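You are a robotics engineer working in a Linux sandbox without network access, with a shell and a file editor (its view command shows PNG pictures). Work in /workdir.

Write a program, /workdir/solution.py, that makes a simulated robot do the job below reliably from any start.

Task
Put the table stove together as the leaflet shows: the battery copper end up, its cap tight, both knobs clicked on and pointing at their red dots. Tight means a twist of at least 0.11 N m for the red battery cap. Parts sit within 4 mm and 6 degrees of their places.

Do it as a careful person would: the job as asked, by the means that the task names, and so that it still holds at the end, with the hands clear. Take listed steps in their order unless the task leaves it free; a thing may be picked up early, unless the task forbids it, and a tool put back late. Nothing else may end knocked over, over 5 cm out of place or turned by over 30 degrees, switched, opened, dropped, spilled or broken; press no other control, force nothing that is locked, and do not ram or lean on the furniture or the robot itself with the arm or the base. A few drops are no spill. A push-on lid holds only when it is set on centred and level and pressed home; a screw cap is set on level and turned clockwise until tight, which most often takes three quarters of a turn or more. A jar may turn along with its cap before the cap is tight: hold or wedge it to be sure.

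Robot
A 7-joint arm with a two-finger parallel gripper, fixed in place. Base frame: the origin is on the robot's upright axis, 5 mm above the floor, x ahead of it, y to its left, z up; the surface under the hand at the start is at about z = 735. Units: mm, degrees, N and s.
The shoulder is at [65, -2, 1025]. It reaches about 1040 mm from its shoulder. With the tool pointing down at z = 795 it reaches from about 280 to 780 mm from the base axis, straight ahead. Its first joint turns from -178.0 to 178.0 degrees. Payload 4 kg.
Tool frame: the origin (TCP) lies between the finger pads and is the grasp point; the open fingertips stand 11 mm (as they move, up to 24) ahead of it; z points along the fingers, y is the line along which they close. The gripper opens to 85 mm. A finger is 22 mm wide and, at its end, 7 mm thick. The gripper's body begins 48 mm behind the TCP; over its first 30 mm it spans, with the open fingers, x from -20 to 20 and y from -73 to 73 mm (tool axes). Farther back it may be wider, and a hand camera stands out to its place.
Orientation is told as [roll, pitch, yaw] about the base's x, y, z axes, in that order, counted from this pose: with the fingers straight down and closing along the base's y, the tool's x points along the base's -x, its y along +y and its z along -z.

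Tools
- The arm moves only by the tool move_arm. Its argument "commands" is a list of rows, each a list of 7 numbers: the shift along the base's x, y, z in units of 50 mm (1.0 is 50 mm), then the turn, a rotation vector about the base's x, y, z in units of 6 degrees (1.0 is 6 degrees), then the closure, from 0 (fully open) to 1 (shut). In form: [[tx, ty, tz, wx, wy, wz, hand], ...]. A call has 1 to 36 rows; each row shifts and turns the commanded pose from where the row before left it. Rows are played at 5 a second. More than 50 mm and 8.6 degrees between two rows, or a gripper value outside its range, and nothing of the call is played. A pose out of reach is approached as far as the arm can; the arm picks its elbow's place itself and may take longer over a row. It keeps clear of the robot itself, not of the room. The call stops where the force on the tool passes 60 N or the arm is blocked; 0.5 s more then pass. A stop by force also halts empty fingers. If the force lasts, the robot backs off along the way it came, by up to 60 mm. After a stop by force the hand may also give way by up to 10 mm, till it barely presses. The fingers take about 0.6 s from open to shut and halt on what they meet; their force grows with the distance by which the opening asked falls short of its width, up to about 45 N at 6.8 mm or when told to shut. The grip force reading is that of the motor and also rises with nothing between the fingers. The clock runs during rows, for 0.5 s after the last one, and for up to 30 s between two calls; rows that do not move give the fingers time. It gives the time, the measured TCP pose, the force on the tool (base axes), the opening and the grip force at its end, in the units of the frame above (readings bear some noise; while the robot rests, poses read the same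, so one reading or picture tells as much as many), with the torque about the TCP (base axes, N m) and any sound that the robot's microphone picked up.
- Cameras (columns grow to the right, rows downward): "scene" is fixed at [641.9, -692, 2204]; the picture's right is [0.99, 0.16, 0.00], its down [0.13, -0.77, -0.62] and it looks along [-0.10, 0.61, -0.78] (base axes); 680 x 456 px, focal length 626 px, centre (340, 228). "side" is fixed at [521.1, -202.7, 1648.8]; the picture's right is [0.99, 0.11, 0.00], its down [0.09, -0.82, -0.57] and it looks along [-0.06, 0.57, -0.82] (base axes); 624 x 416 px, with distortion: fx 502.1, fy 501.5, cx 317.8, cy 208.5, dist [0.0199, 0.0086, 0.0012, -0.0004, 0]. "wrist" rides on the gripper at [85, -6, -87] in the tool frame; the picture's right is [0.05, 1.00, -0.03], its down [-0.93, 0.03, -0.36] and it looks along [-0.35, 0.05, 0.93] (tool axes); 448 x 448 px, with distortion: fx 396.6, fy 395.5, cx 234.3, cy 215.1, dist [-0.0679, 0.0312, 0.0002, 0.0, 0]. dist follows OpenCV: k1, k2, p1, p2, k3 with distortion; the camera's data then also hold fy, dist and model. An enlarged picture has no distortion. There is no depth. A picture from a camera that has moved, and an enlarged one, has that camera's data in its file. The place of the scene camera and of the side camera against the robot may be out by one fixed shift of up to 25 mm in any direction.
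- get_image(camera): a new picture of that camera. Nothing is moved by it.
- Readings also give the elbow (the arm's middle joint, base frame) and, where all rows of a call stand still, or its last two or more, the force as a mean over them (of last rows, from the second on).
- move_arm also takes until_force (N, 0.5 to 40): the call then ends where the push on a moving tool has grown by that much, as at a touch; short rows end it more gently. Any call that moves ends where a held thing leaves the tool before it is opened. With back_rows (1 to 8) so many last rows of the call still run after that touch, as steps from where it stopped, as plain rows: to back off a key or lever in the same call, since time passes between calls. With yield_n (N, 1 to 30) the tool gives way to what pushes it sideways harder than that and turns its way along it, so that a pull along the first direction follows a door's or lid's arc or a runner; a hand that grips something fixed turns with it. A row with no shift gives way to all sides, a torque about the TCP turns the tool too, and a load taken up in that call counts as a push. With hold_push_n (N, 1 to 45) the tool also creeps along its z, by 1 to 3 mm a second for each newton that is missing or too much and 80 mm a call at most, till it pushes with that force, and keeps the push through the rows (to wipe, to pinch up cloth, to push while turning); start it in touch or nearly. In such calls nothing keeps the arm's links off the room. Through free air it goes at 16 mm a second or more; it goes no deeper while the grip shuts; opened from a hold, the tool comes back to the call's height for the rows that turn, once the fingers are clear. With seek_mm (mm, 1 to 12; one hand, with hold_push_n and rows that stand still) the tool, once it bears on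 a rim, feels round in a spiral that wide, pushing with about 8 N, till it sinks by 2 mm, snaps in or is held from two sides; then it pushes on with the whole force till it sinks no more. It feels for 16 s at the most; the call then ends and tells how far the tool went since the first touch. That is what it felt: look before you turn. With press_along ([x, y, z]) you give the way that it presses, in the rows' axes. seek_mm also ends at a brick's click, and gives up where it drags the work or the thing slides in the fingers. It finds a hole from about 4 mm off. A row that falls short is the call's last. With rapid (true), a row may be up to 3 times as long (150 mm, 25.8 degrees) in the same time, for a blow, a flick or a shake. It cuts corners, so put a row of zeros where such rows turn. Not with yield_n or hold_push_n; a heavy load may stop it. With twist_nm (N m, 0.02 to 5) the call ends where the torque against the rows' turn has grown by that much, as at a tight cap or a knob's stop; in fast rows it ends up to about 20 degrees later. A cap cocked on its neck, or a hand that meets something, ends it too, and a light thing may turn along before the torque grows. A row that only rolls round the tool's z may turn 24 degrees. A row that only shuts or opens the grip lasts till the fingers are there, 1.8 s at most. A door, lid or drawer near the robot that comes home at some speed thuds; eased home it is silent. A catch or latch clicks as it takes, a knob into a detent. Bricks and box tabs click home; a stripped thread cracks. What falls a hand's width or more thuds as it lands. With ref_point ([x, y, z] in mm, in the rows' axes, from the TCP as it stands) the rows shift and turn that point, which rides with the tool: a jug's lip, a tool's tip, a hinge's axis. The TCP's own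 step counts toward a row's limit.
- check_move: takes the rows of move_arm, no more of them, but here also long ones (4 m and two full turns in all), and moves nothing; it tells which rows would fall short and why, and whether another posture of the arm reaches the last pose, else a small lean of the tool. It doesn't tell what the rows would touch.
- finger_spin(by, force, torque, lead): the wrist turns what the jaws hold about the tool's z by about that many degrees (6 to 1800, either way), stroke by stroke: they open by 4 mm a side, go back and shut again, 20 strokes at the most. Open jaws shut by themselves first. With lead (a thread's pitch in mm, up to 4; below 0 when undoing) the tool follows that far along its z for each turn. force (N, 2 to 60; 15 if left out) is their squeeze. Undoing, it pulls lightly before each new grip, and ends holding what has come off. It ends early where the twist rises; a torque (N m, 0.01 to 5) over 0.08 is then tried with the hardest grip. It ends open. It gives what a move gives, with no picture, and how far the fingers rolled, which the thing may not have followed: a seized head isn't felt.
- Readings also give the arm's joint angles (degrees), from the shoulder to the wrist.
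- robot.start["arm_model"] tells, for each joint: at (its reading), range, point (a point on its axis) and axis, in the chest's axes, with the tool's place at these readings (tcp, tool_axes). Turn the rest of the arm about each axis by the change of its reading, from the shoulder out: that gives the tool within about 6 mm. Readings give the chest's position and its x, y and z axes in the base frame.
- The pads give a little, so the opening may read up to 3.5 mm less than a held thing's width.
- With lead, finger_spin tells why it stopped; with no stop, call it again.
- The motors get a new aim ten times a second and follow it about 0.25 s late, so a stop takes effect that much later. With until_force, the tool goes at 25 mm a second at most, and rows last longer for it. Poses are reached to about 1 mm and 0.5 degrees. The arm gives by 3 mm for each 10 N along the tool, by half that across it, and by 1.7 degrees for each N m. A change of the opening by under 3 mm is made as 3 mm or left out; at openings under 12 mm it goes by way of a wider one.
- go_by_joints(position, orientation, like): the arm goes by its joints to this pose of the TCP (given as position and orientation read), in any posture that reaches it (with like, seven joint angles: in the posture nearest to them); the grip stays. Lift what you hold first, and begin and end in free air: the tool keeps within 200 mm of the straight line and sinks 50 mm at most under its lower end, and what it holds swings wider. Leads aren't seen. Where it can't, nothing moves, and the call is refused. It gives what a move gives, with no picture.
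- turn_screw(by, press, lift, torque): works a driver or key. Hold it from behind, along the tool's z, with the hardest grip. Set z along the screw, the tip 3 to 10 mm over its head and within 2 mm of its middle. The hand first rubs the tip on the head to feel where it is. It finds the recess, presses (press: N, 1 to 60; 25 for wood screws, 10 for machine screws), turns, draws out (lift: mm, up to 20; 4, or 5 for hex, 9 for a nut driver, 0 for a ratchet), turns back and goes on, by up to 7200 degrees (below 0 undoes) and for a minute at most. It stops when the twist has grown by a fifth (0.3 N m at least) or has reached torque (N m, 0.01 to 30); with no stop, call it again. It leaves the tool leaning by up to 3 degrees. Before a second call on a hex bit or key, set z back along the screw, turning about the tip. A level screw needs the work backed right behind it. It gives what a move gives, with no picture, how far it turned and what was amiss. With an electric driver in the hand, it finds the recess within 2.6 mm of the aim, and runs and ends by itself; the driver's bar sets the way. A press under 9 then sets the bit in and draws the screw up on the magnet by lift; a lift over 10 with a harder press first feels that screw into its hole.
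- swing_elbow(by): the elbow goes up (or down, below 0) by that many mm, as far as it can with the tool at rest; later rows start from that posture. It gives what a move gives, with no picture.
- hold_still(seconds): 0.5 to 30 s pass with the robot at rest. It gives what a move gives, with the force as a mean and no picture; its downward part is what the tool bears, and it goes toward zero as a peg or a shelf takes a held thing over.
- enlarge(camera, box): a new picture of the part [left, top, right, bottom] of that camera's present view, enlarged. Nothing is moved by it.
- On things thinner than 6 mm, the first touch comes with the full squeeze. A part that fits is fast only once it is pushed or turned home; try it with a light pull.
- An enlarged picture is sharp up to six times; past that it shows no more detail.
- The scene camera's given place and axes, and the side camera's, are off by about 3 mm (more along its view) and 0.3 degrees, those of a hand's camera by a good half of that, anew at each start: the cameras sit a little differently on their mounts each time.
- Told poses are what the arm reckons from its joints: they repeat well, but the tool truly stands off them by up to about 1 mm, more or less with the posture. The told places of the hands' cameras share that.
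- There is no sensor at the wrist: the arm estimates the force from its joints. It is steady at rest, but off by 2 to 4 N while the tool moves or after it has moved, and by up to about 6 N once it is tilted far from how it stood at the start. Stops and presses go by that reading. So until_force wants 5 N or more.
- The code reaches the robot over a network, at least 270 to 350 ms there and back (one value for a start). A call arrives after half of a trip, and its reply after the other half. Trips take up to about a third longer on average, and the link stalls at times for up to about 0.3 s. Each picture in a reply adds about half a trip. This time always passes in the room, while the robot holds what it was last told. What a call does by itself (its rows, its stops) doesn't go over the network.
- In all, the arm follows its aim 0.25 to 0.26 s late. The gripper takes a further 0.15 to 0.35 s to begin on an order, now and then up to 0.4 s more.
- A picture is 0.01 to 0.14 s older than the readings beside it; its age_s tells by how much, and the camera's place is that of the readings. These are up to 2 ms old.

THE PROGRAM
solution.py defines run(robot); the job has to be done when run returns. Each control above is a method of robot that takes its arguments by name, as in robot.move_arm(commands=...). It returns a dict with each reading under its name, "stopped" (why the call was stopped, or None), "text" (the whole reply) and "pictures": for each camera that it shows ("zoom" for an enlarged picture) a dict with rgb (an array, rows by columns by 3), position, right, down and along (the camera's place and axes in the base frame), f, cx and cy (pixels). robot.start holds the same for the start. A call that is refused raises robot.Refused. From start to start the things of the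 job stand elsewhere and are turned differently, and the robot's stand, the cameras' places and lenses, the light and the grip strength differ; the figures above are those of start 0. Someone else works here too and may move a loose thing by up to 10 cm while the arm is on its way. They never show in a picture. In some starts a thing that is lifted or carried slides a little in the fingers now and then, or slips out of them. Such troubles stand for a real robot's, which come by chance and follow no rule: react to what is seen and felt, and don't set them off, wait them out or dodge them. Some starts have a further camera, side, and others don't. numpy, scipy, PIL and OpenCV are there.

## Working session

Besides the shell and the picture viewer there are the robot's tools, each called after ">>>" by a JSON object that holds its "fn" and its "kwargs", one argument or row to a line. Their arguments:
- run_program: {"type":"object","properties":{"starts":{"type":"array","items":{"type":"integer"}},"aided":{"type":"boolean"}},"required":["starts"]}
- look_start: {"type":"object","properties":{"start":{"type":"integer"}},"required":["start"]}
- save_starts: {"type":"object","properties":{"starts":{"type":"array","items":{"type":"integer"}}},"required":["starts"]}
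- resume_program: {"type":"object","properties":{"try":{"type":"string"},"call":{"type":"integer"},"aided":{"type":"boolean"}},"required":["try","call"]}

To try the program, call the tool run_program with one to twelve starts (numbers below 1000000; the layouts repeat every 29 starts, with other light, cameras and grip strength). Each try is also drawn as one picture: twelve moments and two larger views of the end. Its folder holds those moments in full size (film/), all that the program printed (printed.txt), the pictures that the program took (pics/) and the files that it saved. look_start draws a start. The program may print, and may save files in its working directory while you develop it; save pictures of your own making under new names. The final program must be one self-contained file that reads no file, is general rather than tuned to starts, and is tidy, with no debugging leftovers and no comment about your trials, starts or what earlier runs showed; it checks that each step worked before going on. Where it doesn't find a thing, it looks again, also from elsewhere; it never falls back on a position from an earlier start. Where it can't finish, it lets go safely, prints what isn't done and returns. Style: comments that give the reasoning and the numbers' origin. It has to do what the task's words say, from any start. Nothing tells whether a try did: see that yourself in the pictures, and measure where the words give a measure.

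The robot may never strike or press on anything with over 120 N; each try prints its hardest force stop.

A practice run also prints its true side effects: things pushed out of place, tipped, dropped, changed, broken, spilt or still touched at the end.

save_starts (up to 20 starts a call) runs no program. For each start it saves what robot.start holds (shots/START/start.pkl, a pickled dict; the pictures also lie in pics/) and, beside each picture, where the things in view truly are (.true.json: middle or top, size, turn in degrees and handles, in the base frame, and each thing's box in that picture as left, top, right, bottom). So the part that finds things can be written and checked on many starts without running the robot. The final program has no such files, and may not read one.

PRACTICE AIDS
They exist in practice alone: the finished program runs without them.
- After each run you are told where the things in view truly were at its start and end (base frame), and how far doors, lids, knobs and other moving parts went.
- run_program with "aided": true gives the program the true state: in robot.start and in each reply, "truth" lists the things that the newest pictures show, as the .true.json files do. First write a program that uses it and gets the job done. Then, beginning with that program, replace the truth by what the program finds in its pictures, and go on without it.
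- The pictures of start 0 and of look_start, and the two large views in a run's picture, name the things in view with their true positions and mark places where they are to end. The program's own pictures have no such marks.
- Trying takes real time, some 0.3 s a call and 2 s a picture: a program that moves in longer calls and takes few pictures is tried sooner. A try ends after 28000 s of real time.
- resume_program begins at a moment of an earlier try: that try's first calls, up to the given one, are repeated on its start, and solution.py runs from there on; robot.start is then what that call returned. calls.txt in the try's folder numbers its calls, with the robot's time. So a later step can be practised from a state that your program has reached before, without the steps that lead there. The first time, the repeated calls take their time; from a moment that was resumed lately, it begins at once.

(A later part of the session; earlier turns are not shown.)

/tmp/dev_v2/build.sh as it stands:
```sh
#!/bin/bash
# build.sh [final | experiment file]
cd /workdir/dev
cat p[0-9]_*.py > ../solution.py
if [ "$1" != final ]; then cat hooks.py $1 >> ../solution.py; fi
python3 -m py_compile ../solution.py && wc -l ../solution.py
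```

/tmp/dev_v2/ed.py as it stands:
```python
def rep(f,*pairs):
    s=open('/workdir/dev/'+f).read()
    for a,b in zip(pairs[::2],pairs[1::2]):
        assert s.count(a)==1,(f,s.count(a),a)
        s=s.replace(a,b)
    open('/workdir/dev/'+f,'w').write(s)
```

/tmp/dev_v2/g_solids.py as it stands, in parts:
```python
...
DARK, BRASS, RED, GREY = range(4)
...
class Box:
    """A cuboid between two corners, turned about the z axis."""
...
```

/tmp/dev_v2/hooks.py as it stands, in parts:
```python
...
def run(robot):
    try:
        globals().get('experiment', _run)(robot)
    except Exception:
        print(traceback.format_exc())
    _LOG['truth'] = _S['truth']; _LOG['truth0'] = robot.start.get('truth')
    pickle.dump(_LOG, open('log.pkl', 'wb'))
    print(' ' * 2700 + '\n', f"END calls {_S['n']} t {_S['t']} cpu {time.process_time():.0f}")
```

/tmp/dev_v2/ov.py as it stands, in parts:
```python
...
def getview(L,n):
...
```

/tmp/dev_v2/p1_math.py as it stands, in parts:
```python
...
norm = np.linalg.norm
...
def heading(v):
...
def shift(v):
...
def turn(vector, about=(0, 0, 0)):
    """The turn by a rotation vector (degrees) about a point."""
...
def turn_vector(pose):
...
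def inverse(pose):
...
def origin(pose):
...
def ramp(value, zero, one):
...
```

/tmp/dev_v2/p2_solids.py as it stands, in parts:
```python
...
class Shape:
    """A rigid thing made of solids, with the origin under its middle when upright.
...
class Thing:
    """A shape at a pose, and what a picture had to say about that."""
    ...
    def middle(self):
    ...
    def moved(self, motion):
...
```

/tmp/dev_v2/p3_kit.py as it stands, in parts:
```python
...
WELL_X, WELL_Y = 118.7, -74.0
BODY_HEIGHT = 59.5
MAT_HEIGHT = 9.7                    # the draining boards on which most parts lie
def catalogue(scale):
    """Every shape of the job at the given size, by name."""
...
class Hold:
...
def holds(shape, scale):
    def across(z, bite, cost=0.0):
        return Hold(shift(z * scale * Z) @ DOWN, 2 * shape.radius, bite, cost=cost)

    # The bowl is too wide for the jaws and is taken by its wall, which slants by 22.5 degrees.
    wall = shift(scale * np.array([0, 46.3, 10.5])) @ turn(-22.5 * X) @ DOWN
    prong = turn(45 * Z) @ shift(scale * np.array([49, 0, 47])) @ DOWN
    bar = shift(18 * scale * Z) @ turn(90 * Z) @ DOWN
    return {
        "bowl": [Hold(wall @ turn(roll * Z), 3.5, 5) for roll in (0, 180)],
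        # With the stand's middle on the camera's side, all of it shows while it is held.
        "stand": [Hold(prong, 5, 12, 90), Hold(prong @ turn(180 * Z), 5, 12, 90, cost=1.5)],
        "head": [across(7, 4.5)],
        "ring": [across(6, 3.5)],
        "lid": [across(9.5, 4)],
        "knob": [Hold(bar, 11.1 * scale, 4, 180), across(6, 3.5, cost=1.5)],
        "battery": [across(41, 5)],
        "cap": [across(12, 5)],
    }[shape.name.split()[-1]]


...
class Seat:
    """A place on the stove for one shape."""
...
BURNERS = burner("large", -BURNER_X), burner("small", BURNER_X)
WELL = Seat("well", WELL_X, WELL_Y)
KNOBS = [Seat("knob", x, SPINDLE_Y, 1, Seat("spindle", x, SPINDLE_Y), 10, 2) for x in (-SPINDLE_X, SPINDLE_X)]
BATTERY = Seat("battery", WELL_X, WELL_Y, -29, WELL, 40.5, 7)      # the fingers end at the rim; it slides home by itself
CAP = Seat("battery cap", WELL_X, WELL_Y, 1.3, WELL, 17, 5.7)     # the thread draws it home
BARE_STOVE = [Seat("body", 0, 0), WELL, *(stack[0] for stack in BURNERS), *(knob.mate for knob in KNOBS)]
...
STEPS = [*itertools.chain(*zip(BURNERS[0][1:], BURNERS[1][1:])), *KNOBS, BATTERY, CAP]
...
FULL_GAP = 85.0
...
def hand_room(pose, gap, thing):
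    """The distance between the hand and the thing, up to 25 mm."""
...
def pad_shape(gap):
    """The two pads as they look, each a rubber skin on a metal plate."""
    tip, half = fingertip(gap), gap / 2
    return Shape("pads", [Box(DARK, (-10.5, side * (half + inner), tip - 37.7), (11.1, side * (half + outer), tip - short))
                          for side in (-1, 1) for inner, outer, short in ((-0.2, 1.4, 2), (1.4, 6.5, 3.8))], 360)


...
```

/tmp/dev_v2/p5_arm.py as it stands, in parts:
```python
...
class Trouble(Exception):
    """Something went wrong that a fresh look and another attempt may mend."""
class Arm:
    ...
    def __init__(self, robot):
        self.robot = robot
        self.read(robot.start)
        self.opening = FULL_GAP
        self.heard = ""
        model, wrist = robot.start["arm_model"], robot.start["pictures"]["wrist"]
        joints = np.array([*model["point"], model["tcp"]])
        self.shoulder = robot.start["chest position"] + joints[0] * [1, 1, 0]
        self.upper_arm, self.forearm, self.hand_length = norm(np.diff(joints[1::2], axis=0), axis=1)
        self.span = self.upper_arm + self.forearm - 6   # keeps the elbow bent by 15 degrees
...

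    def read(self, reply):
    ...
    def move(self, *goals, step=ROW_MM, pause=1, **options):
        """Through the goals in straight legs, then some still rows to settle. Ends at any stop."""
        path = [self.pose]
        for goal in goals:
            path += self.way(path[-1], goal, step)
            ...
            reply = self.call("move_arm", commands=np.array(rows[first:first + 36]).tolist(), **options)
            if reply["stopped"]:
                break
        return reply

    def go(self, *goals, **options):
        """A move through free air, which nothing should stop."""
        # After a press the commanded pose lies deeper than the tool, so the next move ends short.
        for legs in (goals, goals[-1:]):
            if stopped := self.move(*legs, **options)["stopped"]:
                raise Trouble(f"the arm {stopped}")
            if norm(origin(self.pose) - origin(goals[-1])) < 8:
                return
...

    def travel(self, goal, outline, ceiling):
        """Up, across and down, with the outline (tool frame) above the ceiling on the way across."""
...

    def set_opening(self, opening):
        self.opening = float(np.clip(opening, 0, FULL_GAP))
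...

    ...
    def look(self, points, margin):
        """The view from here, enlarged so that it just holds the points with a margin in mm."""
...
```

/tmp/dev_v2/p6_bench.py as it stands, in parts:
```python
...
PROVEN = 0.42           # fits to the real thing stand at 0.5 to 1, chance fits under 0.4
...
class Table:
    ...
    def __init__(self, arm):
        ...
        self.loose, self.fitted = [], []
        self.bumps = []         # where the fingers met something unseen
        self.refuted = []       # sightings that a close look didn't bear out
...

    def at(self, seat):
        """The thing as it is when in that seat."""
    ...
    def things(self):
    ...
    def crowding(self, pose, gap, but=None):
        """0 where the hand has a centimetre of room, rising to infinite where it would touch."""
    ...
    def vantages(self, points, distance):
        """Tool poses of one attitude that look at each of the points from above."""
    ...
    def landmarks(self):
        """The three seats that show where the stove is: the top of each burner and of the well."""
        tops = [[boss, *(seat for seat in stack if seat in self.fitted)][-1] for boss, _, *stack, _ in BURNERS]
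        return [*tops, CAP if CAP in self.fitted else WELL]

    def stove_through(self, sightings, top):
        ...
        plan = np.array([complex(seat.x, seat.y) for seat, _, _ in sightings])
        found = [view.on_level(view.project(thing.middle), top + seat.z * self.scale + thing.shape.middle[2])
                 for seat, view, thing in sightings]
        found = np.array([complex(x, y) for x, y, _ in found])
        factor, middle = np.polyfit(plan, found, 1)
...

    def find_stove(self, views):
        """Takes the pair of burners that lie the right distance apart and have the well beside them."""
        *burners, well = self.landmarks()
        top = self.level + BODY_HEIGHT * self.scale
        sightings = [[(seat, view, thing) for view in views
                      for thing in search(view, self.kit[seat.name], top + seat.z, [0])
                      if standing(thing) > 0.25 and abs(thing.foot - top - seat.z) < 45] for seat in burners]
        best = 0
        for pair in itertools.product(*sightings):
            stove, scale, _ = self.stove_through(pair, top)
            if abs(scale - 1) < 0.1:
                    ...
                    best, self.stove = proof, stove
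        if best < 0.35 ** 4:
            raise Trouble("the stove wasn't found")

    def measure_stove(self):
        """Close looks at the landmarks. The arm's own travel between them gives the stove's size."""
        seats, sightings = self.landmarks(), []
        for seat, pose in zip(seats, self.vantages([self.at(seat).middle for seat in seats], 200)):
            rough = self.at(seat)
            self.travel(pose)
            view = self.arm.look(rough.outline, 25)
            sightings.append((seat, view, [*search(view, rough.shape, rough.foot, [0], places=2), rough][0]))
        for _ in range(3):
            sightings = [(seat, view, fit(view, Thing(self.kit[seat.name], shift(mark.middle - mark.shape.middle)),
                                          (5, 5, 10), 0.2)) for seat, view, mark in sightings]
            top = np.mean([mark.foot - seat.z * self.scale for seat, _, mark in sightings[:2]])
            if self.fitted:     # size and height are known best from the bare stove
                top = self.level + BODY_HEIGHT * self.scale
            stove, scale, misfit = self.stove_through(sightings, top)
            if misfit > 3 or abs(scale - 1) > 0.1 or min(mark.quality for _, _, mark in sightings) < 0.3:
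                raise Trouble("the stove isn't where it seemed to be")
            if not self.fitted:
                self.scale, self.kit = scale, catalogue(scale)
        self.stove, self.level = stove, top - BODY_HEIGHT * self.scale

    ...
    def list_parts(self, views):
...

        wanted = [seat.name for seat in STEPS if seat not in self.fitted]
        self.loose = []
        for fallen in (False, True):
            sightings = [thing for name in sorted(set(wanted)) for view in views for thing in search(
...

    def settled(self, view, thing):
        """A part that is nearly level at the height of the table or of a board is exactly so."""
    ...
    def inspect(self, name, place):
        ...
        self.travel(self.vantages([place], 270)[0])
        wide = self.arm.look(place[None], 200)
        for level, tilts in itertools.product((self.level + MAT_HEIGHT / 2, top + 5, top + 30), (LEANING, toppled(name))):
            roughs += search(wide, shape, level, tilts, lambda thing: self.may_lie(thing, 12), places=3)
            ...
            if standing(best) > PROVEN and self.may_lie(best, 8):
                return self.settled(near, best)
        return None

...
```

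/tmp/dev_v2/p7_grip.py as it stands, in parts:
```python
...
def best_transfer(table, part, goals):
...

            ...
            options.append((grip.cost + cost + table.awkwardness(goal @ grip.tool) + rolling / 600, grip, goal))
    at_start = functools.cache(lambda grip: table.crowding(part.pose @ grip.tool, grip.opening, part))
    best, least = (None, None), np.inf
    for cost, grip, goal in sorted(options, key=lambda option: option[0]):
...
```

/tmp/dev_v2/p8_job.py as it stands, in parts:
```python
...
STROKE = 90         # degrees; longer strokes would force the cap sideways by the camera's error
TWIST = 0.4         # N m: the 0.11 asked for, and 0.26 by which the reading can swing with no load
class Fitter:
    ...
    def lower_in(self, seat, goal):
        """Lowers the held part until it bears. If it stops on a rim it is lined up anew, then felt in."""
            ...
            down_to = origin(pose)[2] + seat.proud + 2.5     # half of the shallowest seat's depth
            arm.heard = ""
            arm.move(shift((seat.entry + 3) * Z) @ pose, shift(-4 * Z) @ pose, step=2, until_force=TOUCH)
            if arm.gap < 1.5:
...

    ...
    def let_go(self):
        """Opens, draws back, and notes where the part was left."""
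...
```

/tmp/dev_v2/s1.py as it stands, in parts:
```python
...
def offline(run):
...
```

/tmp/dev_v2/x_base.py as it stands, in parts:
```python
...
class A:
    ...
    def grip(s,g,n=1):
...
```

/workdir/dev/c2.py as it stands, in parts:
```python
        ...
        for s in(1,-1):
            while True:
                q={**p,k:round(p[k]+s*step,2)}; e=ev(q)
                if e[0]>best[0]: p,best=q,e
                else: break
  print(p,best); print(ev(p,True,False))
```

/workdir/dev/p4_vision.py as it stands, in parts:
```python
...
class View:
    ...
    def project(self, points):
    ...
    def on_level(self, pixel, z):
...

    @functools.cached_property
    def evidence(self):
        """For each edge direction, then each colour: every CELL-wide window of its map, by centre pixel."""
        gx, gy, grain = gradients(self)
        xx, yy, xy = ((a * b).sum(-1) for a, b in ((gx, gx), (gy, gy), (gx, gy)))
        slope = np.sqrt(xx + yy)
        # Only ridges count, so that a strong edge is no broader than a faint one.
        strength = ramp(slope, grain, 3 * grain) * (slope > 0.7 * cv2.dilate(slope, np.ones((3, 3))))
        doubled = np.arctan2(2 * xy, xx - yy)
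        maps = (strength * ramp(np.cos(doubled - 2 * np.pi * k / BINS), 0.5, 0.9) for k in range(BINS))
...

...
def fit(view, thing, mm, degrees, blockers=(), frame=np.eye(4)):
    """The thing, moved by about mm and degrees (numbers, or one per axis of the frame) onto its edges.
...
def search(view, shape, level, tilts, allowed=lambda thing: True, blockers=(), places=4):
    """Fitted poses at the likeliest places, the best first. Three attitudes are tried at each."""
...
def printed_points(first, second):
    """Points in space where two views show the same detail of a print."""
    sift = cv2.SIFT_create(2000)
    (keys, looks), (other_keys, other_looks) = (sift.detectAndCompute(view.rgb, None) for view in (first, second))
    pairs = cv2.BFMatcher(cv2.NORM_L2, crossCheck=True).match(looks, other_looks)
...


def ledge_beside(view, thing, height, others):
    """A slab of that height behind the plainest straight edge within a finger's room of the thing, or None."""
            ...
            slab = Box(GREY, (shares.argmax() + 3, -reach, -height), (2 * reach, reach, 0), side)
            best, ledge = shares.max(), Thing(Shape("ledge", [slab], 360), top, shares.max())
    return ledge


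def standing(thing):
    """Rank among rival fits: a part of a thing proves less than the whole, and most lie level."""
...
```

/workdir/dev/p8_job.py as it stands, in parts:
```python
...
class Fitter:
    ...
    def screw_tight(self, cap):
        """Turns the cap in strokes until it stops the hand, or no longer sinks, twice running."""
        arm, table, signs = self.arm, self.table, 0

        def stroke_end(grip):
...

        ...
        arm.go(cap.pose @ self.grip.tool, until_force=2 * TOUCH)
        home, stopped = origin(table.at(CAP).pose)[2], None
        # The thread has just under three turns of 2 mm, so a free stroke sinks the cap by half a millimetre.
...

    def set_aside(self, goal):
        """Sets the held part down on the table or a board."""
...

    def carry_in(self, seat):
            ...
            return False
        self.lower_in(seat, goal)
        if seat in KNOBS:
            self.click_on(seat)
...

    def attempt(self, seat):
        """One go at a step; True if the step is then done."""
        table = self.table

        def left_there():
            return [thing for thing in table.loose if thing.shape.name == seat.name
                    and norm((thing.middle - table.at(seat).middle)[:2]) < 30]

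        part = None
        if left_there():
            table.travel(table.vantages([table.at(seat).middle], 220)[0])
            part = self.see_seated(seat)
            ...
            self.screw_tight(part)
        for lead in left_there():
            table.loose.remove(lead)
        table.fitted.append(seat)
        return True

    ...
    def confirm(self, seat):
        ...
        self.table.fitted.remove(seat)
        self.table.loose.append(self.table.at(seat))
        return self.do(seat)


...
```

View /tmp/ov.png

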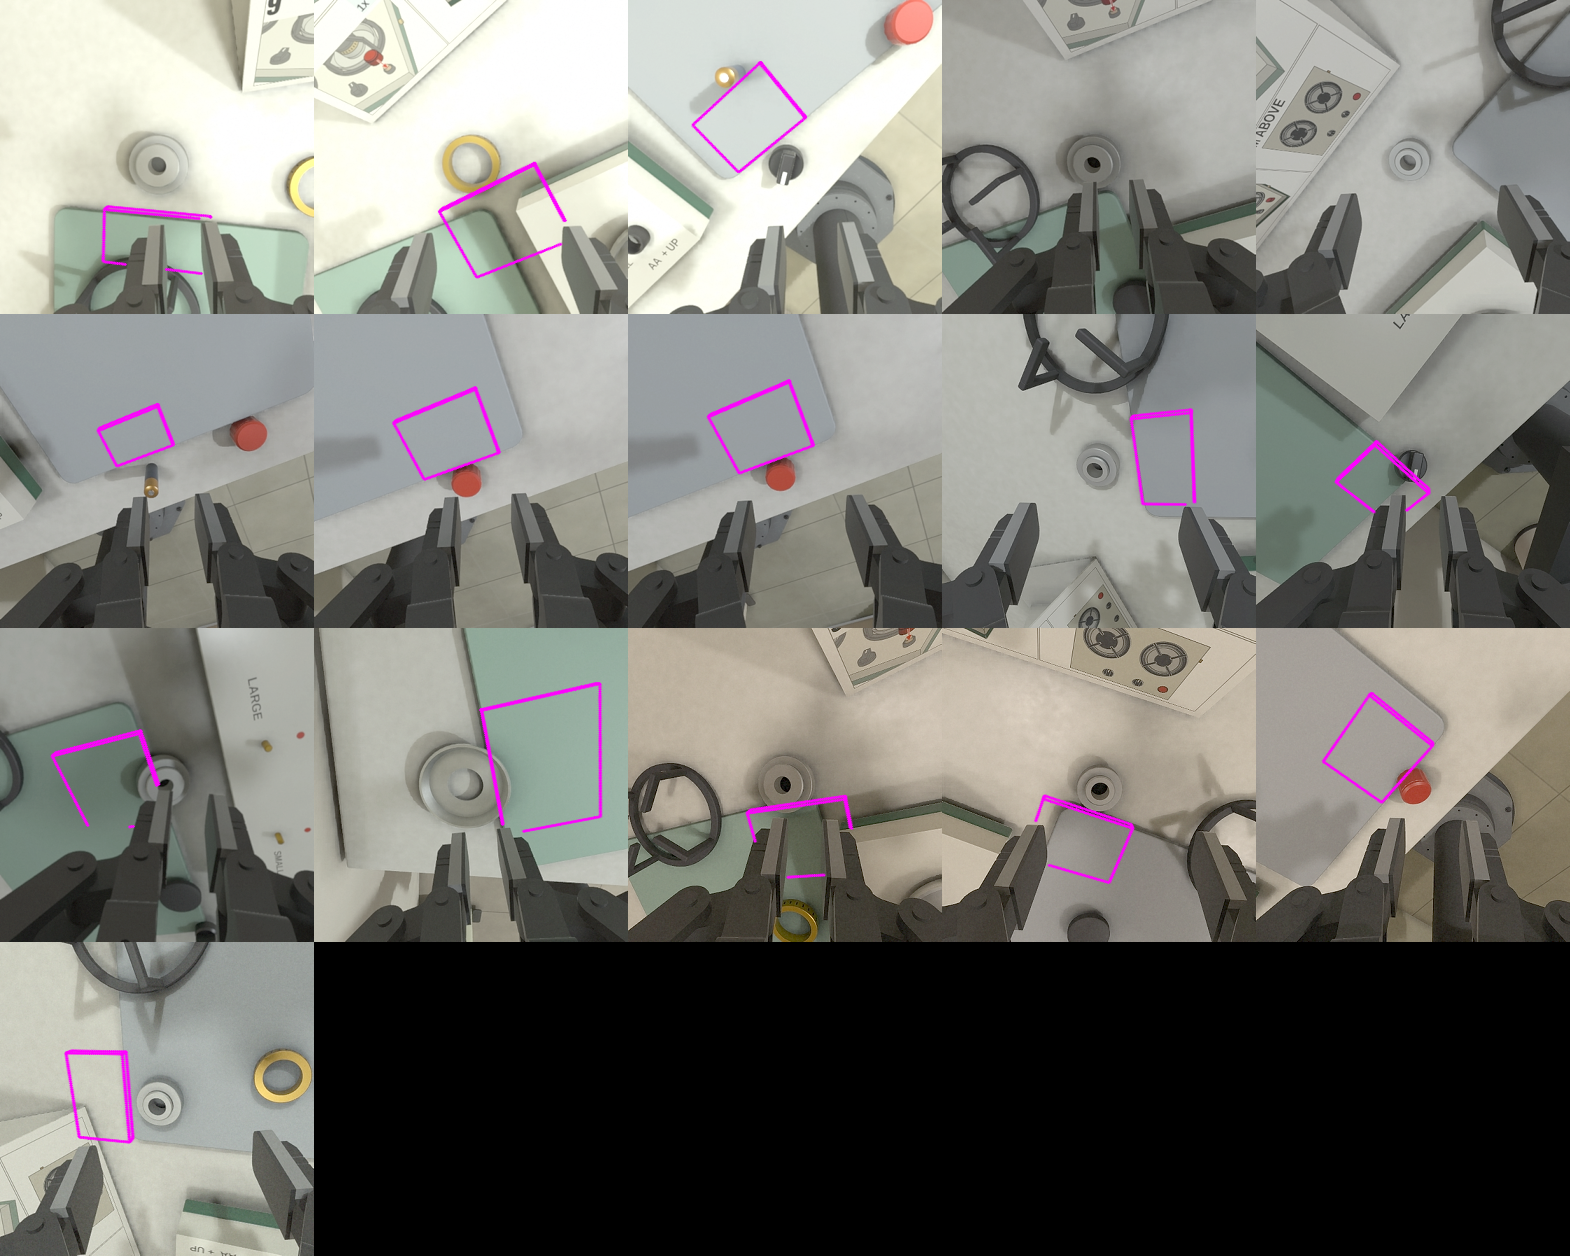

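```bash
cd /workdir/dev && export OMP_NUM_THREADS=1 OPENBLAS_NUM_THREADS=1 && python3 - <<'EOF'
from ed import rep
rep('p3_kit.py',
'BODY_HEIGHT = 59.5','BODY_HEIGHT = 59.0',
'''        "cap": [across(12, 5)],''','''        "cap": [across(12, 5), across(15.5, 3.5, cost=1.5)],''',
'''CAP = Seat("battery cap", WELL_X, WELL_Y, 1.3, WELL, 17, 5.7)     # the thread draws it home''',
'''CAP = Seat("battery cap", WELL_X, WELL_Y, 2.1, WELL, 17, 7)     # the thread draws it home''',
'''BATTERY = Seat("battery", WELL_X, WELL_Y, -29, WELL, 40.5, 7)      # the fingers end at the rim; it slides home by itself''',
'''BATTERY = Seat("battery", WELL_X, WELL_Y, -29, WELL, 40.5, 7)   # the fingers end at the rim; it slides home''',
'''    return Shape("pads", [Box(DARK, (-10.5, side * (half + inner), tip - 37.7), (11.1, side * (half + outer), tip - short))
                          for side in (-1, 1) for inner, outer, short in ((-0.2, 1.4, 2), (1.4, 6.5, 3.8))], 360)''',
'''    layers = [Box(DARK, (-10.5, side * (half + inner), tip - 38.2), (11.1, side * (half + outer), tip - short))
              for side in (-1, 1) for inner, outer, short in ((-0.2, 1.4, 2.5), (1.4, 6.5, 4.3))]
    return Shape("pads", layers, 360)''')
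rep('p4_vision.py','''Thing(Shape("ledge", [slab], 360), top, shares.max())''','''Thing(Shape("ledge", [slab], 360), top)''')
s=open('p5_arm.py').read()
a=s.index('    def travel'); b=s.index('    def set_opening')
open('p5_arm.py','w').write(s[:a]+s[b:])
rep('p5_arm.py',
'''        self.opening = FULL_GAP
        self.heard''','''        self.aim = self.pose    # what the next row starts from; a tool in contact stands off it
        self.opening = FULL_GAP
        self.heard''',
'''        path = [self.pose]
''','''        path = [self.aim]
''',
'''            if reply["stopped"]:
                break
        return reply
''','''            self.aim = self.pose if reply["stopped"] else path[:first + 37][-1]
            if reply["stopped"]:
                break
        return reply
''',
'''        # After a press the commanded pose lies deeper than the tool, so the next move ends short.
        for legs in (goals, goals[-1:]):
            if stopped := self.move(*legs, **options)["stopped"]:
                raise Trouble(f"the arm {stopped}")
''','''        # A held push leaves the robot's own aim deeper than it tells, so the next move ends short.
        for legs in (goals, goals[-1:]):
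            if stopped := self.move(*legs, **options)["stopped"]:
                raise Trouble(f"the arm {stopped}")
            self.aim = self.pose
''')
rep('p6_bench.py',
'''        self.bumps = []         # where''','''        self.tried = None       # the seat at which a part was last let go
        self.ledge = None       # the board beside the part that was last looked at
        self.bumps = []         # where''',
'''        """The three seats that show where the stove is: the top of each burner and of the well."""
        tops = [[boss, *(seat for seat in stack if seat in self.fitted)][-1] for boss, _, *stack, _ in BURNERS]
        return [*tops, CAP if CAP in self.fitted else WELL]
''','''        """What shows where the stove is: for each burner and the well, the seats whose part may be uppermost."""
        piles = [*([boss, *stack] for boss, _, *stack, _ in BURNERS), [WELL, CAP]]
        piles = [pile[sum(seat in self.fitted for seat in pile):] for pile in piles]
        return [pile[:1 + (self.tried in pile[1:])] for pile in piles]
''',
'''        found = [view.on_level(view.project(thing.middle), top + seat.z * self.scale + thing.shape.middle[2])
                 for seat, view, thing in sightings]
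''','''        found = [view.on_level(view.project(thing.middle), top + seat.z * self.scale + thing.shape.middle[2])
                 if seat is not CAP else thing.middle for seat, view, thing in sightings]
''',
'''        *burners, well = self.landmarks()
''','''        *burners, wells = self.landmarks()
''',
'''        sightings = [[(seat, view, thing) for view in views
''','''        sightings = [[(seat, view, thing) for seat in seats for view in views
''','''< 45] for seat in burners]''','''< 45] for seats in burners]''',
'''        for pair in itertools.product(*sightings):
''','''        for *pair, well in itertools.product(*sightings, wells):
''',
'''        best = 0
''','''        best = 0.35 ** 4
''',
'''        if best < 0.35 ** 4:
            raise''','''        if self.stove is None:
            raise''',
'''        seats, sightings = self.landmarks(), []
        for seat, pose in zip(seats, self.vantages([self.at(seat).middle for seat in seats], 200)):
            rough = self.at(seat)
            self.travel(pose)
            view = self.arm.look(rough.outline, 25)
            sightings.append((seat, view, [*search(view, rough.shape, rough.foot, [0], places=2), rough][0]))
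        for _ in range(3):
''','''        landmarks, sightings = self.landmarks(), []
        for seats, pose in zip(landmarks, self.vantages([self.at(seats[0]).middle for seats in landmarks], 200)):
            self.travel(pose)
            view = self.arm.look(self.at(seats[-1]).outline, 25)
            found = [(seat, view, mark) for seat in seats
                     for mark in search(view, self.kit[seat.name], self.at(seat).foot, [0], places=2)
                     if standing(mark) > 0.3]
            sightings += sorted(found, key=lambda sighting: standing(sighting[2]))[-1:]
        # Once the size is known two are enough, and a fallen part may cover the third.
        if len(sightings) < 3 - bool(self.workplace is not None):
            raise Trouble("the stove isn't where it seemed to be")
        for _ in range(3):
''',
'''            if self.fitted:     # size''','''            if known:     # size''',
'''            if misfit > 3 or abs(scale - 1) > 0.1 or min(mark.quality for _, _, mark in sightings) < 0.3:
                raise Trouble("the stove isn't where it seemed to be")
            if not self.fitted:
''','''            if misfit > 3 or abs(scale - self.scale) > (0.03 if known else 0.1):
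                raise Trouble("the stove doesn't measure up")
            if not known:
''',
'''3 - bool(self.workplace is not None)''','''(2 if known else 3)''',
'''        landmarks, sightings = self.landmarks(), []
''','''        landmarks, sightings, known = self.landmarks(), [], self.workplace is not None
''',
'''        self.loose = []
        for fallen''','''        # The wide views are searched at the table's height only, so what lies on the stove stays listed.
        self.loose = [thing for thing in self.loose if thing.foot > self.level + 30]
        for name in {thing.shape.name for thing in self.loose} & set(wanted):
            wanted.remove(name)
        for fallen''',
'''        wide = self.arm.look(place[None], 200)
''','''        self.arm.set_opening(FULL_GAP)
        wide = self.arm.look(place[None], 200)
''',
'''                return self.settled(near, best)
''','''                best, height = self.settled(near, best), MAT_HEIGHT * self.scale
                self.ledge = best.foot < self.level + height / 2 and ledge_beside(wide, best, height, self.things())
                return best
''')
rep('p7_grip.py',
'''    at_start = functools.cache(lambda grip: table.crowding(part.pose @ grip.tool, grip.opening, part))
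    best''','''
    @functools.cache
    def at_start(grip):
        # What looks like a board's edge may be a shadow's, so it doesn't rule a grip out.
        pose = part.pose @ grip.tool
        room = hand_room(pose, grip.opening, table.ledge) if table.ledge else np.inf
        return table.crowding(pose, grip.opening, part) + 3 * ramp(room, 4, -3)

    best''')
s=open('p8_job.py').read()
a=s.index('        home, stopped = origin'); b=s.index('    def set_aside')
s=s[:a]+'''        while True:
            seen = fit(arm.look(cap.outline, 6), cap, 1.5, 0.1)
            if seen.quality < PROVEN:
                table.doubted = True
                raise Trouble("the battery cap has moved aside")
            cap = Thing(cap.shape, shift(origin(seen.pose)))
            heights.append(cap.foot)
            arc = [cap.pose @ turn(-angle * Z) @ self.grip.tool for angle in np.linspace(0, STROKE, 13)]
            arm.set_opening(0)
            # The thread's pitch is 2 mm, so three free strokes sink the cap by 1.5 mm.
            if len(heights) > 3 and heights[-4] - cap.foot < 0.5:
                break
            arm.move(*(shift(-Z) @ pose for pose in arc[1:]), pause=0, twist_nm=TWIST)
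            arm.set_opening(self.grip.opening)
            reached = np.argmin([norm(turn_vector(pose @ inverse(arm.pose))) for pose in arc])
            arm.go(*arc[reached::-1])
        if cap.foot > table.at(CAP).foot + 2:
            table.held = cap.moved(inverse(arm.pose))   # to be taken off and set on anew, if it will come
            raise Trouble("the battery cap doesn't go down its thread")
        # A stop makes the hand spring back and ease the cap, so the last turn runs on till the pads slip.
        arm.move(*arc[1:4])
        self.let_go()

'''+s[b:]
open('p8_job.py','w').write(s)
rep('p8_job.py',
'''        """Turns the cap in strokes until it stops the hand, or no longer sinks, twice running."""
        arm, table, signs = self.arm, self.table, 0
''','''        """Turns the cap in strokes, each up to a firm twist, until it is seen to sink no further."""
        arm, table, heights = self.arm, self.table, []
''',
'''        table = self.table

        def left_there():
            return [thing for thing in table.loose if thing.shape.name == seat.name
                    and norm((thing.middle - table.at(seat).middle)[:2]) < 30]

        part = None
        if left_there():
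''','''        table, part = self.table, None
        if table.tried is seat:
''',
'''        for lead in left_there():
            table.loose.remove(lead)
''','''        table.loose = [thing for thing in table.loose if thing.shape.name != seat.name
                       or norm((thing.middle - part.middle)[:2]) > 30]
''',
'''        self.lower_in(seat, goal)
''','''        self.table.tried = seat
        self.lower_in(seat, goal)
''',
'''        self.table.loose.append(self.table.at(seat))
''','''        self.table.loose.append(self.table.at(seat))
        self.table.tried = seat
''')
rep('p6_bench.py','the seat at which a part was last let go','the seat to which a part was last brought')
EOF
cat > s5.py <<'EOF'
from s1 import *
for run in sys.argv[1:]:
    L,F=offline(run); t=F.table; T=L['truth']; st=L['truth0'][0]
    big=[i for i,v in enumerate(L['views']) if v['centre'][0]>300 and len(cv2.imdecode(v['png'],1))>600]; print(big)
    V=[getview(L,n) for n in big[-4:]]
    t.scale=st['size'][0]/304; t.kit=catalogue(t.scale); t.level=st['foot_top_z'][0]; t.fitted=STEPS[:-1]; t.tried=CAP
    print([[s.name for s in p] for p in t.landmarks()])
    t0=time.time(); t.find_stove(V); print(run,'stove',origin(t.stove),heading(t.stove[:,0]),[x for x in T if 'table' in x['name']],'%.1fs'%(time.time()-t0))
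EOF
python3 s5.py 016_start1 016_start9
```

```text
[1, 2, 3, 4, 5, 6, 117, 118, 119, 120, 121, 122, 123, 124, 125, 126, 127, 128, 129, 130, 131, 132, 133, 134, 135, 136, 137, 138, 139, 140, 141, 142, 143, 144, 145, 146, 147, 148]
[['large burner lid'], ['small burner lid'], ['well', 'battery cap']]
016_start1 stove [429.23 391.48 794.33] -48.42271823716594 [{'name': 'table stove', 'centre': [430.0, 392.0, 774.0], 'size': [316.0, 233.0, 83.0], 'yaw': -47.0, 'tilt': 0, 'foot_top_z': [733.0, 816.0]}] 6.2s
[1, 2, 3, 4, 5, 6, 71, 72, 73, 74, 75, 139, 140, 141, 142, 143, 144, 145, 146, 147, 148, 149, 150, 151, 152, 153, 154, 155, 156, 157, 158, 159, 160, 161, 162, 163, 164, 165, 166, 167, 168, 169]
[['large burner lid'], ['small burner lid'], ['well', 'battery cap']]
016_start9 stove [403.09 430.2  810.13] -39.17921500018501 [{'name': 'table stove', 'centre': [404.0, 426.0, 790.0], 'size': [315.0, 232.0, 83.0], 'yaw': -39.0, 'tilt': 0, 'foot_top_z': [749.0, 831.0]}] 4.1s
```

```bash
cd /workdir/dev && export OMP_NUM_THREADS=1 OPENBLAS_NUM_THREADS=1 && python3 - <<'EOF'
from ed import rep
rep('p8_job.py','''        self.table.tried = seat
        self.lower_in(seat, goal)
''','''        self.lower_in(seat, goal)
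''','''            arm.heard = ""
''','''            arm.heard, self.table.tried = "", seat
''')
rep('p4_vision.py','''    sift = cv2.SIFT_create(2000)
''','''    sift = cv2.SIFT_create(2000)
''')
rep('hooks.py','''cpu {time.process_time():.0f}")''','''cpu {time.process_time():.0f} mem {__import__('resource').getrusage(0).ru_maxrss//1024}")''')
EOF
./build.sh && python3 -c "
import ast;ast.parse(open('/workdir/solution.py').read())" && grep -n "sift" p4_vision.py
```

```text
1670 ../solution.py
264:    sift = cv2.SIFT_create(2000)
265:    (keys, looks), (other_keys, other_looks) = (sift.detectAndCompute(view.rgb, None) for view in (first, second))
```

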